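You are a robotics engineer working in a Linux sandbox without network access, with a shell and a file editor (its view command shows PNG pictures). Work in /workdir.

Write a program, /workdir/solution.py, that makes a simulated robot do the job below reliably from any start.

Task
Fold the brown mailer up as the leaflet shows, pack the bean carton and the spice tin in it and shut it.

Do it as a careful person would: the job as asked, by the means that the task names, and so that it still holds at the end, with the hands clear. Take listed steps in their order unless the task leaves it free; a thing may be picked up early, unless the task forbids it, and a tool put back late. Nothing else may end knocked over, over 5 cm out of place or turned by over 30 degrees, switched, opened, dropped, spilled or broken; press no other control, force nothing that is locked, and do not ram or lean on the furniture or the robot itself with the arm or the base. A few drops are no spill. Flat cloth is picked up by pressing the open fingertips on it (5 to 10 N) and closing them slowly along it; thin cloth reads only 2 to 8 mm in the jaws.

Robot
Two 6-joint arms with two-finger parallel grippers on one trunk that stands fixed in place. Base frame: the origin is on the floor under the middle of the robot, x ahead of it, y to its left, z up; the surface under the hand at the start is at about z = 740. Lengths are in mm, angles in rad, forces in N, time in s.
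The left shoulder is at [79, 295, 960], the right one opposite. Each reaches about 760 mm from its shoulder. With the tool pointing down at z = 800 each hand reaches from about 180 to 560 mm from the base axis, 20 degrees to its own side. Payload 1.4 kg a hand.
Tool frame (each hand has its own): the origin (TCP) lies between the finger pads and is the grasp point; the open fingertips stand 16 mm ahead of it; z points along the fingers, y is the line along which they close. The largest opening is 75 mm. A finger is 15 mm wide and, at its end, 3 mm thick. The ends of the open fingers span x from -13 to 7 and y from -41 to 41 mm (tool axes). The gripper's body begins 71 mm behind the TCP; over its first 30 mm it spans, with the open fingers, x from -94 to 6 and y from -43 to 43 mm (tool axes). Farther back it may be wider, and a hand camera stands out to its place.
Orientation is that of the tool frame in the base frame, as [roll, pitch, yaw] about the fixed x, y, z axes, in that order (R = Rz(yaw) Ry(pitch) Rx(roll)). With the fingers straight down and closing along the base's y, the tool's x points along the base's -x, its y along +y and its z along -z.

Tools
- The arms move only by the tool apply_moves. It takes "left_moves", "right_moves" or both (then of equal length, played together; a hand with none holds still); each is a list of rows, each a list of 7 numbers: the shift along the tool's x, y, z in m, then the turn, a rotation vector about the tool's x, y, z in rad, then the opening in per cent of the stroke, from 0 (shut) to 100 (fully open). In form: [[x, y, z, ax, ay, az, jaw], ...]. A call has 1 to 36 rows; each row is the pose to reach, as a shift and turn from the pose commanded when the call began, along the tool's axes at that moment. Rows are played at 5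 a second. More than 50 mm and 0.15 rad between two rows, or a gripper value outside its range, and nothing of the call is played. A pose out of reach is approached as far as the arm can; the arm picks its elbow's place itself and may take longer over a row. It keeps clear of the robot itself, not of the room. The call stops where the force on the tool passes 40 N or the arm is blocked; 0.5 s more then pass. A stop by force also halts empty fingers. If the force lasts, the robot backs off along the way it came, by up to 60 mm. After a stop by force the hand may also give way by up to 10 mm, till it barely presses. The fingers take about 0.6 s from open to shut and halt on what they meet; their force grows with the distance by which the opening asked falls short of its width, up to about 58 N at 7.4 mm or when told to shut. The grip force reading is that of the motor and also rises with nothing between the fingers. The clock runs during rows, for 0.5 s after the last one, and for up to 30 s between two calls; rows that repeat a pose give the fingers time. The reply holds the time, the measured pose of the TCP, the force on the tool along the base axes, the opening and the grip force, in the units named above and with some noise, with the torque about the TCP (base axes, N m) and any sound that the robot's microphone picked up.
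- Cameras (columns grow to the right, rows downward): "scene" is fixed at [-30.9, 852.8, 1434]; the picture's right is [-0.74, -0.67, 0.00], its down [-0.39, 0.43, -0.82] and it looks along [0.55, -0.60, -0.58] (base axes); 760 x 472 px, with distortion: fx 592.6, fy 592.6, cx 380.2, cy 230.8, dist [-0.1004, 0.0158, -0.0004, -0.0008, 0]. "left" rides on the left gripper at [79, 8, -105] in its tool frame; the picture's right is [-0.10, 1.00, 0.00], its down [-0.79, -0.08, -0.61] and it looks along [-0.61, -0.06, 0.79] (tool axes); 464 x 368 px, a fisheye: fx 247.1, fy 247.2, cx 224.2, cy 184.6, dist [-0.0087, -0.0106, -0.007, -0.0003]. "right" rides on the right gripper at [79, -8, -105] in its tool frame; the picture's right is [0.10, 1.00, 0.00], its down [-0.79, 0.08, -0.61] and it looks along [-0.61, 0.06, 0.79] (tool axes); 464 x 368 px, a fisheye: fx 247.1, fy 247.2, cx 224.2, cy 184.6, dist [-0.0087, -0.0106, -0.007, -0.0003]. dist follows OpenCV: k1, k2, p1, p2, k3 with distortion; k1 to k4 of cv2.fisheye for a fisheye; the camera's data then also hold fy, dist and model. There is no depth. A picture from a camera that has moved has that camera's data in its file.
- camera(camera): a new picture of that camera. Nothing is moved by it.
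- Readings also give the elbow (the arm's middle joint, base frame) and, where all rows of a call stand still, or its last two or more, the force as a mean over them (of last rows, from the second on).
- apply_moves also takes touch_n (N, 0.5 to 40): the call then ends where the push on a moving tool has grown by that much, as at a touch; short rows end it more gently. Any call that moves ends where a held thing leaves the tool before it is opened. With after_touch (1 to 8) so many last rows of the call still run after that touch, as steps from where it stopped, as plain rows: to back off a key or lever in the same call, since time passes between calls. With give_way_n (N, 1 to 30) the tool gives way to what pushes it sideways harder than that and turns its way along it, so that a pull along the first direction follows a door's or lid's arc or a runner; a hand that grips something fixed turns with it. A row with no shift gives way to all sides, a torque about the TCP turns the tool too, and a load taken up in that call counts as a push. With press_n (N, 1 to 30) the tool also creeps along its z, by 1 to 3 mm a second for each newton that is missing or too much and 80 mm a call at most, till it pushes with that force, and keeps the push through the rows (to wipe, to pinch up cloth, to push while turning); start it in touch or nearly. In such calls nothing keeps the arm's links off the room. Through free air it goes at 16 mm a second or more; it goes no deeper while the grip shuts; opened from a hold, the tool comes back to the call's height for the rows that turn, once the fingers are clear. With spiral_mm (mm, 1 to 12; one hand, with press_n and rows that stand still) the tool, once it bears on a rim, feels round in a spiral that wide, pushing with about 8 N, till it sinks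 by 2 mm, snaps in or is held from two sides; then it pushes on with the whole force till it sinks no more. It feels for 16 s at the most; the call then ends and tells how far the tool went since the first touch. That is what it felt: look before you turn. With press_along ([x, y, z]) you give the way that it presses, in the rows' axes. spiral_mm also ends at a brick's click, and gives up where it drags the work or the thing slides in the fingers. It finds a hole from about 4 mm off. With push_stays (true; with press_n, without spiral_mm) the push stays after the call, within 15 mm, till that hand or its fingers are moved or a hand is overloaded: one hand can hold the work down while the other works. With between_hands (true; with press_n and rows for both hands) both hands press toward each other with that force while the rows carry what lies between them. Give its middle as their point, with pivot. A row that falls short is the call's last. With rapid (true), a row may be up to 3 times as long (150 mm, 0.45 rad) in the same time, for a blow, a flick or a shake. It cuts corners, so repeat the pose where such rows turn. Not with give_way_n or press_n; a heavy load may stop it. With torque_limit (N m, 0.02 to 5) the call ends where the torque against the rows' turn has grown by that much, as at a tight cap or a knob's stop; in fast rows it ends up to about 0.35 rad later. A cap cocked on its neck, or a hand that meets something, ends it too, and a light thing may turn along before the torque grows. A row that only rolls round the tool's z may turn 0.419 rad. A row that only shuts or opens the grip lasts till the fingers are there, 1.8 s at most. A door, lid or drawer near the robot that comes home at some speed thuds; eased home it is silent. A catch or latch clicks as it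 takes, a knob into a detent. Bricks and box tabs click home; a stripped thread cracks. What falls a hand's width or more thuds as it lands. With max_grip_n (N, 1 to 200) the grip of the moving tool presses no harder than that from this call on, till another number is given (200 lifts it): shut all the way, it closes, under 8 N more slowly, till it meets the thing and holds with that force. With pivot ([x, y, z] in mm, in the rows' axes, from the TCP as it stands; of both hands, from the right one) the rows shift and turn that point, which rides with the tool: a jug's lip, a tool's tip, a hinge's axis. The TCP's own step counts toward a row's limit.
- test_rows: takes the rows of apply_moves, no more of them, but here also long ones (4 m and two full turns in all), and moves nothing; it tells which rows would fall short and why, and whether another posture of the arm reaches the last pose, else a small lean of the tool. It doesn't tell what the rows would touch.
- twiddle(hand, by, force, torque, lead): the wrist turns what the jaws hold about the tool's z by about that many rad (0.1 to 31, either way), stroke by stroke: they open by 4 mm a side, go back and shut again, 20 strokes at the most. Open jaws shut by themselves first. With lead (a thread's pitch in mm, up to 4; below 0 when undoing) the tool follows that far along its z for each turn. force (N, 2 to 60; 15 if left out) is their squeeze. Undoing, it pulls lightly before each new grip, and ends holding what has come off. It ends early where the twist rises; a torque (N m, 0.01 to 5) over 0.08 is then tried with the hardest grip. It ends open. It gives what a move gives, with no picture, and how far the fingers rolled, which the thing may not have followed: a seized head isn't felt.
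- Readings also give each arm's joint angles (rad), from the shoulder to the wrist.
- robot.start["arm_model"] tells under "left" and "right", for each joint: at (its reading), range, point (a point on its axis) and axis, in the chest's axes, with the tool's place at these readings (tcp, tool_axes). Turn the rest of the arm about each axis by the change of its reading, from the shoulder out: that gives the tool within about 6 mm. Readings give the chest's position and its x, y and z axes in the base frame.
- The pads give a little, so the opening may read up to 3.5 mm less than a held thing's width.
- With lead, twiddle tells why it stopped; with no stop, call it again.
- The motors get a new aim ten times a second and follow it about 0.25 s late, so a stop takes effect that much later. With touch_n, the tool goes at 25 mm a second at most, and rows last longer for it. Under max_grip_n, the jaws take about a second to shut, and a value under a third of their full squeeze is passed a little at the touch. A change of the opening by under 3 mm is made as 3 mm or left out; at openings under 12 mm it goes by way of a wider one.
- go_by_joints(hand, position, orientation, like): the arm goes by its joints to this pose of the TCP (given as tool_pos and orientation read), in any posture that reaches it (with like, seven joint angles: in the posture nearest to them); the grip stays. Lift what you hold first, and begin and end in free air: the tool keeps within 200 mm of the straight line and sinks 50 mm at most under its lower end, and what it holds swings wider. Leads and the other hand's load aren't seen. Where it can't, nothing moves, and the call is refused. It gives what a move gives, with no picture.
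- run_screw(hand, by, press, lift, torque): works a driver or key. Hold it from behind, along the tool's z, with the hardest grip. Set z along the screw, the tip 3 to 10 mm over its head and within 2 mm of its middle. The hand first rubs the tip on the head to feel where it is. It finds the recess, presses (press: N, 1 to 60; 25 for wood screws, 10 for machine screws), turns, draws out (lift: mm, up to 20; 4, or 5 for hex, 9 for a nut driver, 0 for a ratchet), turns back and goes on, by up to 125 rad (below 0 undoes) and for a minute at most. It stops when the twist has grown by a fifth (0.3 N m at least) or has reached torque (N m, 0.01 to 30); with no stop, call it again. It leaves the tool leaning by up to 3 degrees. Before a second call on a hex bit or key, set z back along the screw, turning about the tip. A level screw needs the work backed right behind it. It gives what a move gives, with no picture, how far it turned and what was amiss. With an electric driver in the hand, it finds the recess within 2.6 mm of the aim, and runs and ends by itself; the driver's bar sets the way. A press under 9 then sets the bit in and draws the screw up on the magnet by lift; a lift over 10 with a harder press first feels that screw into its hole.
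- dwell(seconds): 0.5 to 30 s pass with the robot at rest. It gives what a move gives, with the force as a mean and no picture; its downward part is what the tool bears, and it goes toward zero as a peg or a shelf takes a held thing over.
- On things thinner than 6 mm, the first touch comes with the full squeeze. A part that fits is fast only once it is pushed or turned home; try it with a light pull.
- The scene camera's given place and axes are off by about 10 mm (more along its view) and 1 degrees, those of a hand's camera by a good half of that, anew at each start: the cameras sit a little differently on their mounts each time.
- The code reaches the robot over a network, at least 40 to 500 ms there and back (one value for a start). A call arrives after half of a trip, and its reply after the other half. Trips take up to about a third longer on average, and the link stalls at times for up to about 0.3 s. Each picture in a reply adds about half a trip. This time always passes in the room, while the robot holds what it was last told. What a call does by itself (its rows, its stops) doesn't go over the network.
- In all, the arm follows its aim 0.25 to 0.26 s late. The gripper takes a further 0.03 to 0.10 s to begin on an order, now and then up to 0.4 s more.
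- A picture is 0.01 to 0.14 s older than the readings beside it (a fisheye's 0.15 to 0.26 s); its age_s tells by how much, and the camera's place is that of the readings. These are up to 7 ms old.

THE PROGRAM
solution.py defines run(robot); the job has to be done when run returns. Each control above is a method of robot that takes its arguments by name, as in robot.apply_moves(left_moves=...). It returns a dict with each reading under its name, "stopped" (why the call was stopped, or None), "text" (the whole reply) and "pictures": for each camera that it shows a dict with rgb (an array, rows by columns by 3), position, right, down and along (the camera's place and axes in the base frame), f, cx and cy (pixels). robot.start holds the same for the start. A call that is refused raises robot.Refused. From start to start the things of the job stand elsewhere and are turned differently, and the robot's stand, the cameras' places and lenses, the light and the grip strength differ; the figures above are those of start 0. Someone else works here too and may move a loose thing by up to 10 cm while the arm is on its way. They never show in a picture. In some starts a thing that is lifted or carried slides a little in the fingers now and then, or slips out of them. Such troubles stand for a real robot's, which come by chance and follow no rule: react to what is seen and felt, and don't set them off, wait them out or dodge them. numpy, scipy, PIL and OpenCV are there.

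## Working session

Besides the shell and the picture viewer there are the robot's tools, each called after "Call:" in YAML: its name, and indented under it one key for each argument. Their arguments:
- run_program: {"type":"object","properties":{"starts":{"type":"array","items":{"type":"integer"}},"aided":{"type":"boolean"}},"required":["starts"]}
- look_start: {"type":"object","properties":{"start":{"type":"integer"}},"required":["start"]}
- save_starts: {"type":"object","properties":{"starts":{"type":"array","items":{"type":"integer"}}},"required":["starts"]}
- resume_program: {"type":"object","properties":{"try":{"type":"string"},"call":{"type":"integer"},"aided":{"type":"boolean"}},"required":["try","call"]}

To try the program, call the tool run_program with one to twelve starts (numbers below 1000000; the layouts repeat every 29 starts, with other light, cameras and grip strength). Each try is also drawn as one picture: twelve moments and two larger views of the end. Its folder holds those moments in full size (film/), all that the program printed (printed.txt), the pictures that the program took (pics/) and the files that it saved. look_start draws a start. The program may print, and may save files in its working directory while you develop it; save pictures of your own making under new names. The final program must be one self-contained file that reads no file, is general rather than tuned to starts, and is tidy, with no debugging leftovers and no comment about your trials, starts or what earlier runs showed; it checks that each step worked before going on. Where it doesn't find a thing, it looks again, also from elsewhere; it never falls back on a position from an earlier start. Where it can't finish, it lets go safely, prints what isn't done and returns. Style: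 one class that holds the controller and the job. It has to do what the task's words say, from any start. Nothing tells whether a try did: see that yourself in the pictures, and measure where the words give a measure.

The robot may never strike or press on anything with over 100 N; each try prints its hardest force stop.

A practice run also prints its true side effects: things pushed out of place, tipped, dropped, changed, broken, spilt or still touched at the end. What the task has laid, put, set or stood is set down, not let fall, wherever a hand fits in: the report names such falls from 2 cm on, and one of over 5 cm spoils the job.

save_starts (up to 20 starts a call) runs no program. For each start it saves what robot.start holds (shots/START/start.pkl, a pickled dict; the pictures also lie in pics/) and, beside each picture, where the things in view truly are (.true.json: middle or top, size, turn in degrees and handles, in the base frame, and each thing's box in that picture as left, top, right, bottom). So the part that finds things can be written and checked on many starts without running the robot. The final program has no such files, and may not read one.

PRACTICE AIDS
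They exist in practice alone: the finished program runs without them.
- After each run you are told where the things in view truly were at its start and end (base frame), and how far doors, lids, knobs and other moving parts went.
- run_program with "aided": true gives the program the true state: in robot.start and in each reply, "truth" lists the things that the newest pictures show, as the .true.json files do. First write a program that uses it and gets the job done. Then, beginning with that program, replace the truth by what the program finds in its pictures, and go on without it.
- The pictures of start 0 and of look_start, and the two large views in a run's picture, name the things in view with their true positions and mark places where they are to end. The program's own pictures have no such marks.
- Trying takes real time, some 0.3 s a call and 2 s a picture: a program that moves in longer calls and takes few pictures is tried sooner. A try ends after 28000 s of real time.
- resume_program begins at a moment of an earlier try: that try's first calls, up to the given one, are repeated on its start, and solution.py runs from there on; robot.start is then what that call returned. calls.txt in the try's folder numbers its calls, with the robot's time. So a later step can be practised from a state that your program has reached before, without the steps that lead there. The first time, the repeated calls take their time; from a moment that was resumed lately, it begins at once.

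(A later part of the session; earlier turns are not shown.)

```bash
cd /workdir; wc -l src/*; cat src/60_close.py; cat tmp/job.py; cat mk.sh
```

```text
  185 src/00_head.py
  118 src/10_model.py
  330 src/20_sight.py
  110 src/25_track.py
  301 src/30_motion.py
  153 src/40_look.py
   91 src/45_plan.py
  224 src/50_job.py
  288 src/60_close.py
  242 src/70_steps.py
 2042 total

    # ---- Packing

    def holding(self, place, grip):
        """The way of the open hand round an item at the place, with its lower fingertip on the table."""
        height = abs(grip[2, 1]) * STROKE / 2
        return Way(place[:3, :3] @ grip, place[:3, 3] + height * UP, np.zeros(3), STROKE)

    def handles(self, item, place, *grips):
        """Whether the hand can take the item from the place with one of the grips."""
        return any(all(self.reaches(item.hand, shifted(self.holding(place, grip), height * UP))
                       for height in (0, 70)) for grip in grips)

    def choose_grip(self, item, tilts):
        """Tool axes in the item's frame with which the hand can take it across its width, or None."""
        grips = (rz(flip) @ rx(lean) @ aim(0, tilt)
                 for lean, tilt, flip in product((0, 8, -8), tilts, (0, 180)))
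        return next((grip for grip in grips if self.handles(item, self.places[item], grip)), None)

    def find(self, item):
        """Look for the item if its place is not known; as glare may hide it, each view also counts alone."""
        for spots, hand in product(SEARCH, (item.hand, HANDS[item.hand == 'left'])):
            if self.places[item] is None:
                views = self.look_around(hand, spots)
                places = (self.locate(item, some, self.area) for some in (views, *zip(views)))
                self.places[item] = next((place for place in places if place is not None), None)
        if self.places[item] is None:
            raise Snag(f'the {item.name} is not to be seen')

    def draw_near(self, item):
        """Drag an item that is too far off for a grip nearer; failing that, look for it elsewhere."""
        hand, place = item.hand, self.places[item]
        top = place[:3, 3] + item.size[2] * UP
        track = np.linspace(top, top + 70 * unit((self.arms[hand].points[0] - top) * (1, 1, 0)), 3)
        ways = self.leaning(hand, track) if least(self.room, track) > 20 else None
        if ways:
            self.jump(hand, shifted(ways[0], 50 * UP))
            self.land(hand, ways[0])
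            self.play({hand: [way._replace(force=-5 * UP) for way in ways]}, step=10)
            self.let_up(hand, 70)
        else:
            self.area = self.area & (covered([place], [footprint(item)]) == 0)
        self.places[item] = None

    def holds(self, item):
        return abs(self.read_gap(item.hand) - item.size[1]) < 7

    def pick(self, item, tilts):
        """Take the item with the fingers at one of the tilts; gives the grip."""
        hand = item.hand
        for _ in range(8):
            searched = self.places[item] is None
            self.find(item)
            place, grip = self.places[item], self.choose_grip(item, tilts)
            if grip is None:
                self.draw_near(item)
                continue
            above = shifted(self.holding(place, grip), 60 * UP)
            self.jump(hand, above)
            self.play({hand: [above]}, hold=2, max_grip_n=200)
            seen = self.locate(item, [self.view(hand)], grown(covered([place], [footprint(item)]), 120))
            seen = self.places[item] = place if seen is None and searched else seen
            if seen is None:
                continue
            if (seen[:3, 0] @ place[:3, 0]) < 0:
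                seen = self.places[item] = nudged(seen, 0, 0, 180)
            if norm(seen[:3, 3] - place[:3, 3]) > 15 or abs(wrap(yaw_of(seen) - yaw_of(place))) > 8:
                continue
            if self.grasp(item, self.holding(seen, grip)):
                return grip
        raise Snag(f'the {item.name} cannot be picked up')

    def grasp(self, item, goal):
        """Come down round the item, making up for what the joints trail by, and lift it a little."""
        hand, way = item.hand, goal
        for height in (42, 33):
            self.play({hand: [shifted(way, height * UP)]}, hold=1)
            way = shifted(way, .8 * (goal.tip - apply(self.tool_pose(hand), TIP)) * (1, 1, 0))
        self.play({hand: [shifted(way, (item.size[2] - 8) * UP)]}, step=6, hold=1)
        if self.read_force(hand)[2] < 9:
            self.land(hand, way)
            self.play({hand: [shifted(way, 3 * UP)]})
            self.play({hand: [shifted(way, 3 * UP)._replace(gap=0)]}, hold=4, max_grip_n=item.squeeze)
            self.play({hand: [shifted(way, 25 * UP)._replace(gap=0)]}, step=8)
            if self.holds(item):
                return True
            self.play({hand: [shifted(way, 6 * UP)._replace(gap=0), shifted(way, 6 * UP)]}, hold=2)
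        self.play({hand: [shifted(way, 60 * UP)]}, max_grip_n=200)
        return False

    def make_sure(self, item):
        if not self.holds(item):
            self.places[item] = None
            raise Snag(f'the {item.name} has slipped from the fingers')

    def set_down(self, item, spot, grip):
        way = self.holding(spot, grip)
        self.play({item.hand: [shifted(way, 25 * UP)._replace(gap=0)]})
        self.make_sure(item)
        self.play({item.hand: [shifted(way, 4 * UP)._replace(gap=0)]}, step=6, hold=1)
        self.play({item.hand: [shifted(way, 4 * UP)]}, hold=3, max_grip_n=200)
        self.play({item.hand: [shifted(way, 70 * UP)]})
        self.places[item] = spot

    def overhang(self, item):
        """How far the held item's middle lies ahead of the fingertips, as the hand's camera sees it."""
        view, grip = self.view(item.hand), aim(0, item.tilt)
        held = inv(pose(grip, 3 * UP - grip @ TIP) @ self.arms[item.hand].mount)
        change, agreed = fit_edges([(likeness(view, item.colour), block(item))],
                                   lambda change: [(view.lens, [held @ twist(change)])],
                                   vec(10, 1, 3, .08, .1, .02), (40, 24, 12, 6, 4))
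        return change[0] if agreed > .25 else 0

    def stow(self, item):
        """Set the item that its hand holds down on the mailer's floor."""
        self.assign(item.hand)
        x, y, yaw = item.berth
        axes = rz(yaw) @ rx(item.lean) @ aim(0, item.tilt)
        tipped = 1 + item.size[1] / 2 * cos_sin(abs(item.lean))[1]
        self.jump(item.hand, self.way(axes, (np.sign(x) * 200, -30, 130)), 60)
        self.make_sure(item)
        x, y, _ = vec(x, y, 0) - rz(yaw)[:, 0] * self.overhang(item)
        tips = [vec(.8 * x, -36, 125), vec(.85 * x, -12, 90), vec(.95 * x, y - 10, 40)]
        above = [self.way(axes, tip) for tip in tips]
        self.work(*above, step=15)
        for tip in np.linspace(tips[-1], (x, y, 10 + tipped), 6):
            self.work(self.way(axes, tip), hold=1)
            self.make_sure(item)
            if self.read_force(item.hand)[2] > 11:
                break
        self.work(self.way(axes, tip - tipped * UP), step=4, hold=1)
        if self.holds(item) and self.tip(item.hand)[2] < 35:
            self.packed.add(item)
        self.let_go(item.size[1] + 8)
        self.work(*above[::-1], step=15)

    # ---- Shutting

    def outside(self, flap, angle, gap, push=1, off=3.5):
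        """A way with the front finger's tip at the outer face of a wing or of the tuck."""
        upright = max(0, cos_sin(angle)[0])
        lean = flap.lean * push * upright
        frame = panel_frames({**self.folds, 'lid': self.folds['lid'] + lean, flap.name: angle})[flap.name]
        lid = rx(90 + max(3, self.folds['lid']) + 9 * upright)
        inset = np.interp(angle, [24, 60, 100, 130], [0, 1, 1, .4]) * flap.inset
        spot = vec(*flap.spot, -off) - (0, inset, 0)
        return self.way(lid @ in_plane(np.interp(angle, [60, 130], flap.slants)),
                        apply(frame, spot) - lid[:, 2] * gap / 2,
                        flap.push * push * (frame[:3, 2] - .7 * (flap is WING) * upright * frame[:3, 0]), gap)

    def pinching(self, flap, angle):
        """A way with one fingertip on the flap, and the other one behind the lid."""
        frames = panel_frames({**self.folds, flap.name: angle})
        x, y, height = apply(inv(frames['lid']) @ frames[flap.name], (*flap.spot, 0))
        return self.way(frames['lid'][:3, :3] @ in_plane(flap.slants[1]),
                        apply(frames['lid'], (x, y, height / 2)), gap=height + 3)

    def fold_flap(self, flap, target):
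        """Sweep a flap of the lid in with one finger, then pinch it toward the lid with both."""
        def sweeping(angle, push, off=3.5):
            return self.outside(flap, angle, np.interp(angle, [30, 80], [0, 62]), push, off)

        rest = max(0, self.folds[('wing', self.mirror[0]) if flap is WING else flap.name])
        clear = sweeping(min(rest, 60), 0, 25 - min(rest, 60) / 5)
        self.jump(self.worker, shifted(clear, -50 * clear.axes[:, 2]))
        self.work(clear, step=15)
        angles = np.r_[min(rest, 96):121:12]
        for pair in np.array_split(angles, (len(angles) + 1) // 2):
            self.work(*[sweeping(a, ramp(a, rest, 18 + 3 * rest)) for a in pair], step=10, hold=1)
        for angle in np.linspace(min(130, target), target, 3):
            self.work(self.pinching(flap, angle), step=5, hold=2)

    def leave_flap(self, flap):
        clear = self.outside(flap, 60, 62, 0, 12)
        self.work(self.outside(flap, 125, 56, .5), hold=2, max_grip_n=200)
        self.work(self.outside(flap, 95, 62, 0), clear, step=12)
        self.work(shifted(clear, -70 * clear.axes[:, 2]))

    def on_wing(self, lid, x=74, y=203, slant=74):
        """A way with the helping hand astride the lid, or the flat wing at its own side."""
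        frame = panel_frames({**self.folds, 'lid': lid})['lid']
        axes = frame[:3, :3] if x < 100 else rx(90 + max(3, lid))
        return self.way(axes @ in_plane(-slant) @ rz(180), apply(frame, (-x, y, 0)), gap=50)

    def to_lid(self):
        return [self.on_wing(self.folds['lid'], *spot) for spot in ((180, 260, 50), (140, 230, 55), ())]

    def clamp_lid(self):
        ways = self.to_lid()
        self.jump(self.helper, ways[0])
        self.help(*ways, hold=1)
        self.help(ways[-1]._replace(gap=0), hold=3, max_grip_n=50)
        if not 1 < self.read_gap(self.helper) < 8:
            raise Snag('the fingers have missed the lid')
        self.pinned = .1

    def unclamp_lid(self):
        ways, self.pinned = self.to_lid(), None
        self.help(ways[-1]._replace(gap=0))
        self.help(ways[-1], hold=2, max_grip_n=200)
        self.help(*ways[::-1])

    def bend_lid(self, target, rest=6):
        """Bend the clamped lid forward, bearing down through it so that the box stays."""
        def bearing(lid):
            force = rx(90 + lid) @ vec(0, -9, np.interp(lid, [rest, target], [0, 3]))
            return self.on_wing(lid)._replace(gap=0, force=self.box[:3, :3] @ force)

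        self.help(*map(bearing, np.linspace(self.folds['lid'], target, 8)), step=8, hold=2)
        self.help(*map(bearing, np.linspace(target, rest, 6)), step=8)
        self.folds['lid'] = rest

    def spreading(self, angle, back=0, push=0):
        """A way with the inner finger at the inner face of the wing's free edge."""
        frames = panel_frames({**self.folds, WING.name: angle})
        axes = aim(120, 68)
        edge = apply(frames[WING.name], (149, 188, 1.5))
        outward = unit(axes[:, 1] * axes[0, 1])
        return self.way(axes, edge + (20 - back) * axes[:, 2] + 25 * outward, push * outward, 50)

    def spread_wings(self, target):
        """Bend both wings outward at once, so that they come to rest square."""
        def both(*poses):
            ways = {}
            for hand, side in zip(HANDS, (-1, 1)):
                self.assign(hand, side)
                ways[hand] = [self.spreading(*p) for p in poses]
            return ways

        for hand, ways in both((45, 60)).items():
            self.jump(hand, ways[0])
        self.play(both((45, 60), (112, 38), (112, 0)), hold=1)
        for angle in (100, 94, target):
            self.play(both((angle, 0, .5)), step=6, hold=2)
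        self.play(both((100, 0), (100, 38), (45, 60)), step=12)
        self.folds.update({('wing', side): 92 for side in SIDES})

    def cornering(self, lid, tuck, ease=0):
        """A way with one fingertip on the tuck, and the other one the ease off the lid's back."""
        frames = panel_frames({**self.folds, 'back': 90, 'lid': lid, 'tuck': tuck})
        axes = rx(90 + max(0, lid - 38)) @ in_plane(42)
        front = apply(frames['tuck'], (20, 294, -2.5))
        gap = (apply(inv(frames['lid']), front)[2] + 1.5) / (axes[:, 1] @ frames['lid'][:3, 2])
        gap = min(STROKE, gap + ease)
        return self.way(axes, front - axes[:, 1] * gap / 2, gap=gap)

    def on_lid(self, lid, push=2):
        """A way with the helping hand's shut fingertips on the lid, near its front edge."""
        frame = panel_frames({**self.folds, 'back': 90, 'lid': lid})['lid']
        axes = rx(90) @ in_plane(-50) @ rz(180)
        return self.way(axes, apply(frame, (-35, 226, -3)), push * frame[:3, 2], 0)

    def touch_lid(self, lid):
        self.jump(self.helper, self.on_lid(lid - 18, 0))
        self.help(self.on_lid(lid - 9, 0), self.on_lid(lid, 0), step=8, hold=1)

    def lead_tuck(self):
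        """Bend the tuck in with one hand, and lower the lid with the other till the tuck is in the box."""
        lid, tuck = self.folds['lid'], self.folds['tuck']
        sunk = lid > SUNK
        ajar = min(52, lid - 3) if sunk else 40
        if sunk:
            self.touch_lid(lid - 2)
        first = self.cornering(lid, tuck, 25)
        self.jump(self.worker, shifted(first, 25 * UP))
        self.work(first, step=15)
        for angles, ease in zip(np.linspace((lid, tuck), (ajar, TUCKED), 5)[1:], (19, 12, 4, 0)):
            self.work(self.cornering(*angles, 25 if sunk else ease), step=8, hold=1)
        if not sunk:
            self.folds.update(lid=ajar, tuck=TUCKED)
            self.touch_lid(ajar + 2)
        for angle in np.arange(73, ajar + 2, -5)[::-1]:
            self.play({self.helper: [self.on_lid(angle)], self.worker: [self.cornering(angle, TUCKED)]},
                      step=5, hold=1)
        clear = self.cornering(73, 90)
        self.work(clear, shifted(clear, -70 * clear.axes[:, 2]), step=12)

    def press_lid(self):
        """Press the lid home, unless the tuck meets something, and hold it till its crease has set."""
        for angle, push in ((77, 2), (82, 2), (86, 3), (90, 4)):
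            self.help(self.on_lid(angle, push), step=6, hold=1)
            if self.read_force(self.helper)[2] > 20:
                break
        else:
            self.call('dwell', seconds=20)
            self.help(self.on_lid(92, 5), self.on_lid(92, 7), step=3, hold=3)
            self.help(self.on_lid(85, 0), step=4, hold=2)
        self.help(self.on_lid(55, 0), hold=5)
def job(s):
    resync(s)
    s.inspect(['lid','tuck',('wing',1),('wing',-1)])
    s.stand_by('left'); s.assign('right')
    lid,tuck=s.folds['lid'],s.folds['tuck']
    first = s.cornering(lid, tuck, 25)
    s.jump(s.worker, shifted(first, 25 * UP))
    s.work(first, step=15)
    for angles, ease in zip(np.linspace((lid, tuck), (40, 120), 5)[1:], (19, 12, 4, -3)):
        s.work(s.cornering(*angles, ease), step=8, hold=1)
    s.folds.update(lid=40,tuck=115)
    target=apply(s.box,(-30,-25,125))
    for off in ((-20,300,130),(-70,280,150),(30,300,100),(-100,250,220),(-30,250,230)):
        s.jump('left',s.vantage('left',target,vec(*off)))
        s.play({'left': [shifted(s.arms['left'].way, s.arms['left'].shift)]}, hold=1)
        v=s.view('left')
        import time; t0=time.process_time()
        b,f,ag=fit_mailer([v],s.box,s.folds,['lid','tuck'])
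        t=tfolds(s.truth); tb=s.toff@tbox(s.truth)
        print(off,'cam',apply(inv(s.box),v.camera[:3,3]),'lid %.0f/%.0f tuck %.0f/%.0f'%(f['lid'],t['lid'],f['tuck'],t['tuck']),'off',(b-tb)[:2,3],'%.2f %.1fs'%(ag,time.process_time()-t0))
#!/bin/bash
# usage: mk.sh RUN CALL  -> solution.py from tmp/job.py
cd /workdir
(echo "import sys; sys.path.insert(0,'/workdir/dev')"; echo "from harness import *"; cat tmp/job.py; echo "def run(robot): guard(resume(robot,'$1',$2),job)") > solution.py
```

```bash
cd /workdir; cat src/00_head.py src/10_model.py src/70_steps.py
```

```text
"""Folds a roll-end mailer up from its flat blank, packs a carton and a tin in it and shuts it.

Lengths are in mm, forces in N, angles in degrees (joint angles in rad). The mailer's own frame
lies on the table under the middle of its floor, y toward the lid and x toward its right side.
"""
import re
from collections import Counter, namedtuple
from contextlib import suppress
from copy import deepcopy
from functools import partial
from itertools import permutations, product
from types import SimpleNamespace

import cv2
import numpy as np
from numpy.lib.stride_tricks import sliding_window_view
from numpy.linalg import inv, norm
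from scipy.linalg import block_diag
from scipy.ndimage import map_coordinates
from scipy.sparse.csgraph import shortest_path
from scipy.spatial import KDTree
from scipy.spatial.distance import cdist
from scipy.spatial.transform import Rotation

HANDS = ('left', 'right')
SIDES = (1, -1)
TABLE = 740.0
UP = np.array([0.0, 0.0, 1.0])
TIP = np.array([5.0, 0.0, 16.0])                    # the fingertips' middle in the tool frame
STROKE = 75.0
JOINTS = [0, 1, 3, 4, 5, 6]                         # the readings that belong to real joints
STIFFNESS = np.array([300, 330, 330, 16, 16, 9.0])  # N m per rad
FRICTION = np.radians([.07, .3, .17, .8, .8, .7])   # how far a joint trails its command
SAG = np.radians([0, 0, 0, .45, 0, -.15])
WRIST = np.array([[88, 0, -122, 18], [-45, 0, -235, 48], [-112, 0, -175, 33], [-44, 0, -80, 50]])
TRUNK = 178                                         # the balls of WRIST stay ahead of this x
LEVERS = np.array([400, 350, 300, 200, 170, 110.0])  # how far a rad of each joint moves the hand
LINK_BALLS = np.array([(1.5, 50), (1.75, 53), (2, 66), (2.25, 58), (2.5, 50), (2.75, 52), (3, 47),
                       (4, 52), (5, 35)])           # place along the chain of joints, radius
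HAND_BALLS = np.array([(-44, 0, -130, 32), (-68, 18, -86, 33), (-20, 18, -86, 33), (45, 0, -120, 16),
                       (84, 0, -120, 20), (-24, 10, -42, 28), (-6, 4, -10, 15), (3, 1, 10, 6.0)])
DETOURS = ((0, 40, 0), (0, 110, 0), (0, 200, 0), (50, 0, 0), (120, 0, 0), (120, 80, 0), (0, 0, 70),
           (0, 60, 150), (0, 160, 150))             # back along the fingers, up, outward
SHORTFALL = r'(left|right) hand out of reach.*?row (\d+).*?short by ([\d.]+) mm and ([\d.]+) rad'

Way = namedtuple('Way', 'axes tip force gap')


class Snag(Exception):
    """A step has not worked."""


def vec(*values):
    return np.array(values, float)


def unit(v):
    return np.asarray(v, float) / norm(v)


def cos_sin(degrees):
    return np.cos(np.radians(degrees)), np.sin(np.radians(degrees))


def wrap(degrees):
    return (degrees + 180) % 360 - 180


def spin(vector):
    return cv2.Rodrigues(np.asarray(vector, float))[0]


def unspin(axes):
    return Rotation.from_matrix(axes).as_rotvec()


def rx(degrees):
    return spin([np.radians(degrees), 0, 0])


def ry(degrees):
    return spin([0, np.radians(degrees), 0])


def rz(degrees):
    return spin([0, 0, np.radians(degrees)])


def pose(axes=np.eye(3), origin=(0, 0, 0)):
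    matrix = np.eye(4)
    matrix[:3, :3], matrix[:3, 3] = axes, origin
    return matrix


def flat_pose(x, y, yaw):
    return pose(rz(yaw), (x, y, TABLE))


def yaw_of(frame):
    return np.degrees(np.arctan2(frame[1, 0], frame[0, 0]))


def twist(six):
    return pose(spin(six[3:]), six[:3])


def untwist(frame):
    return np.r_[frame[:3, 3], unspin(frame[:3, :3])]


def hinged(point, axis, degrees):
    axes = spin(np.radians(degrees) * np.asarray(axis, float))
    return pose(axes, point - axes @ point)


def apply(frame, points):
    return np.asarray(points, float) @ frame[:3, :3].T + frame[:3, 3]


def aim(azimuth, tilt):
    """Tool axes whose fingers lean by tilt from straight down toward the azimuth."""
    return rz(azimuth) @ ry(-tilt) @ np.diag([-1.0, 1, -1])


def shifted(way, step):
    return way._replace(tip=way.tip + step)


def blend(a, b, share):
    """The way that lies this share of the way from a to b."""
    return Way(a.axes @ spin(share * unspin(a.axes.T @ b.axes)),
               *(u + share * (v - u) for u, v in zip(a[1:], b[1:])))


def chain(arm, q):
    """The tool's pose at these joint angles, and the joints' axes and places."""
    frame, axes, points = np.eye(4), [], []
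    for axis, point, angle in zip(arm.axes, arm.points, q - arm.zero):
        axes.append(frame[:3, :3] @ axis)
        points.append(apply(frame, point))
        frame = frame @ hinged(point, axis, np.degrees(angle))
    return frame @ arm.tool, np.array(axes), np.array(points)


def forward(arm, q):
    return chain(arm, q)[0]


def jacobian(frame, axes, points):
    return np.r_[np.cross(axes, frame[:3, 3] - points).T, axes.T]


def way_at(arm, q):
    frame = forward(arm, q)
    return Way(frame[:3, :3], apply(frame, TIP) + arm.shift, np.zeros(3), None)


def balls(arm, q, gap):
    """Middles and radii of balls that cover the arm, from the shoulder out to the fingertips."""
    frame, _, points = chain(arm, q)
    links = np.transpose([np.interp(LINK_BALLS[:, 0], range(6), values) for values in points.T])
    half = HAND_BALLS + np.outer(HAND_BALLS[:, 2] > -50, (0, gap / 2, 0, 0))
    hand = np.r_[half, half * (1, -1, 1, 1)]
    return np.r_[links, apply(frame, hand[:, :3])] + arm.shift, np.r_[LINK_BALLS[:, 1], hand[:, 3]]


def inverse(arm, way, q=None):
    """Joint angles that put the fingertips at the way, if need be a little turned, or None."""
    origin = way.tip - way.axes @ TIP
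    if q is None:
        bearing = np.arctan2(*(origin - arm.points[0])[1::-1])
        q = vec(bearing * arm.axes[0, 2], .7, 1.4, 1, 1.57, 0)
    low, high = arm.limits.T + arm.bias + [[.04], [-.04]]
    for count in range(70):
        frame, axes, points = chain(arm, q)
        weight = np.repeat([1, 200 if count < 40 else 25], 3)
        error = np.r_[way.tip - apply(frame, TIP), unspin(way.axes @ frame[:3, :3].T)]
        if norm(weight * error) < .05:
            return q
        slopes = jacobian(frame @ pose(origin=TIP), axes, points) * weight[:, None]
        urge = slopes.T @ (weight * error)
        free = ((q > low) | (urge > 0)) & ((q < high) | (urge < 0))
        step = np.linalg.solve((slopes * free).T @ (slopes * free) + 25 * np.eye(6), urge * free)
        q = np.clip(q + step * .4 / max(.4, np.abs(step).max()), low, high)
    return q if norm(error[:3]) < 1.5 and norm(error[3:]) < .15 else None
def orthonormal(matrix):
    left, _, right = np.linalg.svd(matrix)
    return left @ right


def camera_pose(picture):
    axes = np.c_[picture['right'], picture['down'], picture['along']]
    return pose(orthonormal(axes), picture['position'])


def mirrored(outline):
    return [(-x, y) for x, y in outline[::-1]]


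def make_panels():
    """Each panel's parent, a point and the axis of its hinge, and its outline in the blank."""
    middle = {
        'floor': (None, 0, [(103.3, -61.6), (103.3, 61.6)]),
        'front': ('floor', -61.6, [(10, -129), (100, -129), (100, -61.6)]),
        'back': ('floor', 61.7, [(100, 61.7), (100, 129.6)]),
        'lid': ('back', 129.6, [(92, 129.6), (92, 249.3)]),
        'tuck': ('lid', 249.3, [(86, 249.3), (86, 292), (81, 304), (69, 310.5)])}
    sides = {
        'front ear': ('front', 100, [(100, -128), (131, -125), (155.5, -112), (155.5, -67),
                                     (100, -66)]),
        'back ear': ('back', 100, [(100, 66), (155.5, 67), (155.5, 112), (131, 125), (100, 128)]),
        'wing': ('lid', 92, [(92, 133), (110, 140.2), (122.3, 149.5), (133.3, 161.5), (143, 174.8),
                             (149, 185), (149, 222), (92, 243)]),
        'outer': ('floor', 103.3, [(103.3, -62), (171.3, -62), (171.3, 62), (103.3, 62)]),
        'ridge': ('outer', 171.3, [(171.3, -58.5), (178, -58.5), (178, 58.5), (171.3, 58.5)]),
        'inner': ('ridge', 178, [(178, -58.5), (242, -55.7), (242, -45), (245, -42), (245, -23),
                                 (242, -20), (242, 20), (245, 23), (245, 42), (242, 45),
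                                 (242, 55.7), (178, 58.5)])}
    panels = {name: (parent, vec(0, y, 0), vec(np.sign(y), 0, 0), np.array(half + mirrored(half)))
              for name, (parent, y, half) in middle.items()}
    for name, (parent, x, outline) in sides.items():
        for side in (1, -1):
            panels[name, side] = ((parent, side) if parent in sides else parent,
                                  vec(side * x, 0, 0), vec(0, -side, 0),
                                  np.array(outline if side > 0 else mirrored(outline)))
    return panels


PANELS = make_panels()
HINGES = list(PANELS)[1:]
WALLS = {-1: 'front', 1: 'back'}
SPOTS = [vec(x, y, 3) for x, y in ((0, -75), (0, 0), (0, 70), (0, 135), (0, 190), (0, 245),
                                   (-120, 0), (120, 0), (-180, 0), (180, 0))]   # to slide the blank by
BENCH = flat_pose(435, 0, -90)
BERTH = flat_pose(423, 0, -90)
STATION = 410           # at this x, a side of the blank can rise past the robot's mounting plate
BOWS = [vec(x, side * y) for x, y in ((0, 0), (0, 50), (-25, 100), (-40, 150)) for side in (-1, 1)]
UNDER_LID = ((57, 335, 60), (57, 330, 7), (57, 275, 7), (70, 262, 60), (74, 240, 105), (74, 214, 133),
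             (74, 191, 98), (72, 155, 45), (67, 139, 23), (63, 124, 9))    # lean, y and z
WALL_ROOM = [(-47, -190), (60, -190), (140, 330), (140, 400), (20, 460), (-47, 460)]
SIDE_ROOM = [(226, -125), (385, -58), (385, 45), (305, 95)]    # what the hands sweep, low down


def panel_frames(folds):
    """Each panel's middle plane in the mailer's frame."""
    frames = {'floor': pose(origin=1.5 * UP)}
    for name in HINGES:
        parent, point, axis, _ = PANELS[name]
        frames[name] = frames[parent] @ hinged(point, axis, folds[name])
    return frames


def side_wall(side):
    return [(name, side) for name in ('outer', 'ridge', 'inner')]


def ears(side):
    return [(f'{wall} ear', side) for wall in WALLS.values()]


def between(start, goal):
    """Poses on the table that lead from the start to the goal in small steps."""
    turn = wrap(yaw_of(goal) - yaw_of(start))
    count = 1 + int(max(norm(goal[:3, 3] - start[:3, 3]), 3.5 * abs(turn)) / 14)
    return [pose(rz(turn * share) @ start[:3, :3], (start + share * (goal - start))[:3, 3])
            for share in np.linspace(0, 1, count + 1)]


def across(lean, tilt=10):
    """Fingers that close along the mailer's y, leaning to its front by lean and to its left."""
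    return rx(-lean) @ aim(180, tilt)


def along(lean, tilt):
    """Fingers that close along the mailer's x, leaning to its left by lean and to its back."""
    return ry(lean) @ aim(90, tilt)


def in_plane(slant):
    """Fingers that straddle the lid or the tuck from above, slanting in from its right side."""
    return rz(-slant) @ rx(90)


OVER = 138              # from this angle on, the finger that bends a wall also holds the floor down
SUNK = 33               # from this angle of the lid on, its wings dip into the box
TUCKED = 120            # bent less, the tuck misses the box; bent much more, it no longer holds the lid
PIN = along(0, 40)      # the bulk of a hand that pins the floor thus faces the lid

Item = namedtuple('Item', 'name colour size corner hand tilt berth lean squeeze')
PRINTS = {'bean carton': (
    ('black', [vec(*middle) + 5.6 * np.transpose(cos_sin(np.arange(0, 360, 30)))
               for middle in ((-2, 13), (10.5, 17.3), (23, 13))]),
    ('blue', [np.array([(-55, -27.3), (-33.5, -27.3), (-33.5, 27.3), (-55, 27.3)])]))}
ITEMS = (Item('spice tin', 'red', (76, 50, 18), 5, 'right', 35, (58, 6, 90), -9, 16),
         Item('bean carton', 'cream', (110, 55, 23), .5, 'left', 22, (-27, 17, 0), 17, 11))

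Step = namedtuple('Step', 'name done act hinges')
TRIES = 5

Flap = namedtuple('Flap', 'name spot inset slants push lean')
WING = Flap(('wing', 1), (134, 181), 0, (55, 72), 4, 9)
TUCK = Flap('tuck', (30, 294), 10, (45, 45), 6.5, 6)
CLAMP = WING._replace(spot=(114, 194), slants=(72, 72))

    # ---- The steps of the leaflet

    def off(self, goal):
        """How far the mailer is from the goal, counting a degree as 3 mm."""
        return max(norm(goal[:3, 3] - self.box[:3, 3]), 3 * abs(wrap(yaw_of(goal) - yaw_of(self.box))))

    def laid_out(self):
        return self.off(self.station) < 18 and self.box[0, 3] > STATION - 8

    def lay_out(self):
        """Turn the blank so that its lid points to one hand and its front wall to the other."""
        self.clear_way()
        self.slide(self.station)

    def start_lid(self):
        self.assign(HANDS[self.side > 0], self.side)
        self.pin(PIN, 0, 35, 18)
        self.pry(across(0), (0, 310.5), (0, -1), (0, 61.7), 7, 1.6, 38, .7)
        self.folds['lid'] = 9
        self.unpin()

    def start_walls(self):
        """Bend the stiff creases of both long walls for the first time."""
        self.assign(HANDS[self.side > 0], self.side)
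        flat = self.folds['front'] < 10
        self.pin(PIN, 0, -74 if flat else 35, 16)
        ways = [self.way(across(lean, 22), (0, y, z), gap=0) for lean, y, z in UNDER_LID]
        self.jump(self.worker, ways[0])
        self.work(*ways, step=15)
        if flat:
            self.bend_front(55)
            self.unpin(65)
            self.help(self.way(PIN, (0, 25, 68)))
            self.pinned = self.bear_down(self.helper, self.way(PIN, (0, 35, 3)), 18)
        self.work(*[self.on_wall(1, a, force=np.interp(a, [12, 25], [0, 1]))
                    for a in range(14, 75, 6)], hold=2)
        self.folds.update(front=18, back=32, lid=24)
        self.work(self.on_wall(1, 20, 85, force=0), self.on_wall(1, 15, 150, force=0))
        self.unpin()

    def fold_back_wall(self):
        """Bend the back wall far over; the pin makes way for the lid while the wall is held down."""
        self.assign(HANDS[self.side > 0], self.side)
        self.pin(PIN, 0, -40, 17)
        self.raise_wall(1)
        push, self.pinned = self.pinned, None
        retreat = [self.way(PIN, (0, y, z)) for y, z in ((-42, 3), (-54, 14), (-98, 14))]
        self.help(*retreat, step=12)
        self.crease_wall(1)
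        self.help(*retreat[::-1], retreat[0]._replace(force=-push * UP), step=12)
        self.pinned = push
        self.release_wall(1)
        self.folds.update({('back ear', side): -12 for side in SIDES}, lid=0)
        self.unpin(45)

    def fold_front_wall(self):
        self.assign(HANDS[self.side < 0], self.side)
        self.pin(across(0, 22), 50, 20, 16)
        self.raise_wall(-1)
        self.crease_wall(-1)
        self.release_wall(-1)
        self.folds.update({('front ear', side): -28 for side in SIDES})
        self.unpin(20)

    def move_box(self, hand, side, goal):
        self.assign(hand, side)
        self.stand_by(self.helper)
        self.carry(goal)

    def take_side(self, side):
        """Put the working hand over a side wall and hold the floor down with the other one."""
        self.assign(HANDS[side > 0], side)
        self.pin(along(-10, 27), -37, -8, 20)

    def fold_ears(self, side):
        self.take_side(side)
        for end, name in ((1, 'back ear'), (-1, 'front ear')):
            if self.folds[name, side] < 75:
                self.fold_ear(end, 170 if end > 0 else 155)
                self.folds[name, side] = 84
        self.unpin(20)

    def start_side_wall(self, side):
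        self.take_side(side)
        if not self.rolled(-side):
            for end in WALLS:
                self.draw_upright(end)
        self.pry(along(0, 25), (242, -8), (-1, 0), (103.3, 0), 7, 1.8, 40)
        self.folds.update({('outer', side): 3, ('ridge', side): 12})
        self.unpin(20)

    def rolled(self, side):
        return self.folds['outer', side] > 80 and sum(map(self.folds.get, side_wall(side))) > 250

    def fold_side_wall(self, side):
        self.take_side(side)
        if self.rolled(side):
            self.jump(self.worker, self.way(along(0, 25), (100, -8, 110), gap=36))
            self.work(self.way(along(0, 25), (100, -8, 26)))
        else:
            self.roll_side()
        self.folds.update(dict.fromkeys([*side_wall(side), *ears(side), *WALLS.values()], 89.7))
        self.press_tabs(side)
        self.unpin(20)

    def pack(self, item):
        self.find(item)
        if self.choose_grip(item, [item.tilt]) is None:
            around = grown(covered([self.box], [PANELS['floor'][3]]), 110)
            self.park(item, np.minimum(depth_in(around == 0) - depth_in(around), self.table + 10))
        self.stand_by(HANDS[item.hand == 'left'])
        grip = self.pick(item, [item.tilt])
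        origin, self.places[item] = self.places[item], None
        try:
            self.play({item.hand: [shifted(self.holding(origin, grip), 70 * UP)._replace(gap=0)]})
            self.stow(item)
        except Snag:
            if self.holds(item):
                self.settle(item.hand)
                self.let_up(item.hand, 60)
                self.jump(item.hand, shifted(self.holding(origin, grip), 70 * UP)._replace(gap=0), 60)
                self.set_down(item, origin, grip)
            raise

    def stand_lid_up(self):
        self.assign('left', -1)
        self.clamp_lid()
        self.bend_lid(38)
        self.unclamp_lid()

    def fold_flaps(self):
        """Fold the left wing, and hold the lid by it while the right wing and the tuck are folded."""
        self.assign('left', -1)
        clamp = self.folds['wing', -1] < 60 and self.folds['tuck'] < 45
        if clamp:
            self.clamp_lid()
        self.fold_flap(WING, 160)
        self.work(self.pinching(CLAMP, 158), step=8)
        self.work(self.pinching(CLAMP, 170)._replace(gap=0), hold=4, max_grip_n=45)
        if self.read_gap('left') < 3.5:
            raise Snag('the fingers have lost the wing')
        self.folds['wing', -1] = 160
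        if clamp:
            self.unclamp_lid()
        self.assign('right')
        self.pinned = .1
        for flap, target, rest in ((WING, 162, 100), (TUCK, 126, 68)):
            if self.folds[flap.name] < rest - 13:
                self.fold_flap(flap, target)
                self.leave_flap(flap)
                self.folds[flap.name] = rest
        self.pinned = None
        self.stand_by('right')
        self.assign('left', -1)
        self.leave_flap(WING)
        self.folds['wing', -1] = 100

    def shut(self):
        self.stand_by('left')
        self.assign('right')
        if self.folds['lid'] < 60 or self.folds['lid'] + self.folds['tuck'] < 150:
            self.lead_tuck()
        else:
            self.touch_lid(self.folds['lid'] - 3)
        self.press_lid()
        self.folds.update(lid=90, tuck=90)

    def steps(self):
        """The steps, each with whether it is done, what does it and the hinges that it bends."""
        folds = self.folds
        walls, wings = list(WALLS.values()), [('wing', side) for side in SIDES]
        top = ['lid', 'tuck', *wings]
        sided = any(folds['outer', side] > 45 for side in SIDES)
        upright = {wall: sided or folds[wall] > (
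            68 if self.off(self.station) > 100 else 84 - 4 * self.tries[f'raise the {wall} wall'])
            for wall in WALLS.values()}
        started = all(upright.values()) or (folds['front'] > 9 and folds['back'] > 19) or folds['back'] > 60
        lifted = started or self.height('tuck') > 14
        closed = folds['lid'] > SUNK
        flapped = folds['tuck'] > 55 and min(map(folds.get, wings)) > 80
        steps = [
            Step('lay the blank out', lifted or self.laid_out(), self.lay_out, []),
            Step('lift the lid', lifted, self.start_lid, ['lid']),
            Step('start the long walls', started, self.start_walls, [*walls, 'lid']),
            Step('raise the back wall', upright['back'], self.fold_back_wall, [*walls, 'lid']),
            Step('raise the front wall', upright['front'], self.fold_front_wall, walls),
            Step('turn the mailer', sided or self.off(self.bench) < 18,
                 partial(self.move_box, HANDS[self.side > 0], self.side, self.bench), walls)]
        steps += [Step(f'fold the {HANDS[side > 0]} ears in', min(map(folds.get, ears(side))) > 68,
                       partial(self.fold_ears, side), walls + ears(side)) for side in SIDES]
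        for side in SIDES[::-1]:
            steps += [Step(f'lift the {HANDS[side > 0]} wall',
                           folds['outer', side] > 30 or self.height(('inner', side)) > 13,
                           partial(self.start_side_wall, side), side_wall(side)[:2]),
                      Step(f'roll the {HANDS[side > 0]} wall in', self.rolled(side) and self.tabs[side] > 0,
                           partial(self.fold_side_wall, side), walls + ears(side) + side_wall(side))]
        steps.append(Step('set the box straight', closed or self.off(BERTH) < (35 if self.packed else 16),
                          partial(self.move_box, 'right', 1, BERTH), ['lid']))
        steps += [Step(f'pack the {item.name}', item in self.packed, partial(self.pack, item), ['lid'])
                  for item in ITEMS]
        return steps + [
            Step('stand the lid up', folds['lid'] > 0 or folds['wing', 1] > 20, self.stand_lid_up, ['lid']),
            Step('fold the flaps of the lid', closed or flapped, self.fold_flaps, top),
            Step('set the wings square', closed or max(map(folds.get, wings)) < 96,
                 partial(self.spread_wings, 88), top),
            Step('shut the lid', folds['lid'] > 86.5, self.shut, top)]

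    def attempt(self, act, *arguments):
        """Try something; if it goes wrong, say so and get the hands free."""
        try:
            act(*arguments)
        except (Snag, self.robot.Refused) as snag:
            print(f'Trouble: {snag}')
            self.withdraw()
            return False
        return True

    def advance(self, step):
        """Do the step, and look at what has come of it."""
        self.tries[step.name] += 1
        self.attempt(step.act)
        return any(self.attempt(self.inspect, step.hinges) for _ in range(3))

    def undone(self):
        return [step for step in self.steps() if not step.done]

    def run(self):
        if not any(self.attempt(self.survey) for _ in range(2)):
            print('Nothing is done: the blank has not been found.')
            return
        while self.undone():
            step = self.undone()[0]
            if self.tries[step.name] >= TRIES or not self.advance(step):
                print('Not done: ' + ', '.join(step.name for step in self.undone()) + '.')
                break
        for hand in HANDS:
            self.attempt(self.stand_by, hand)


def run(robot):
    Packer(robot).run()
```

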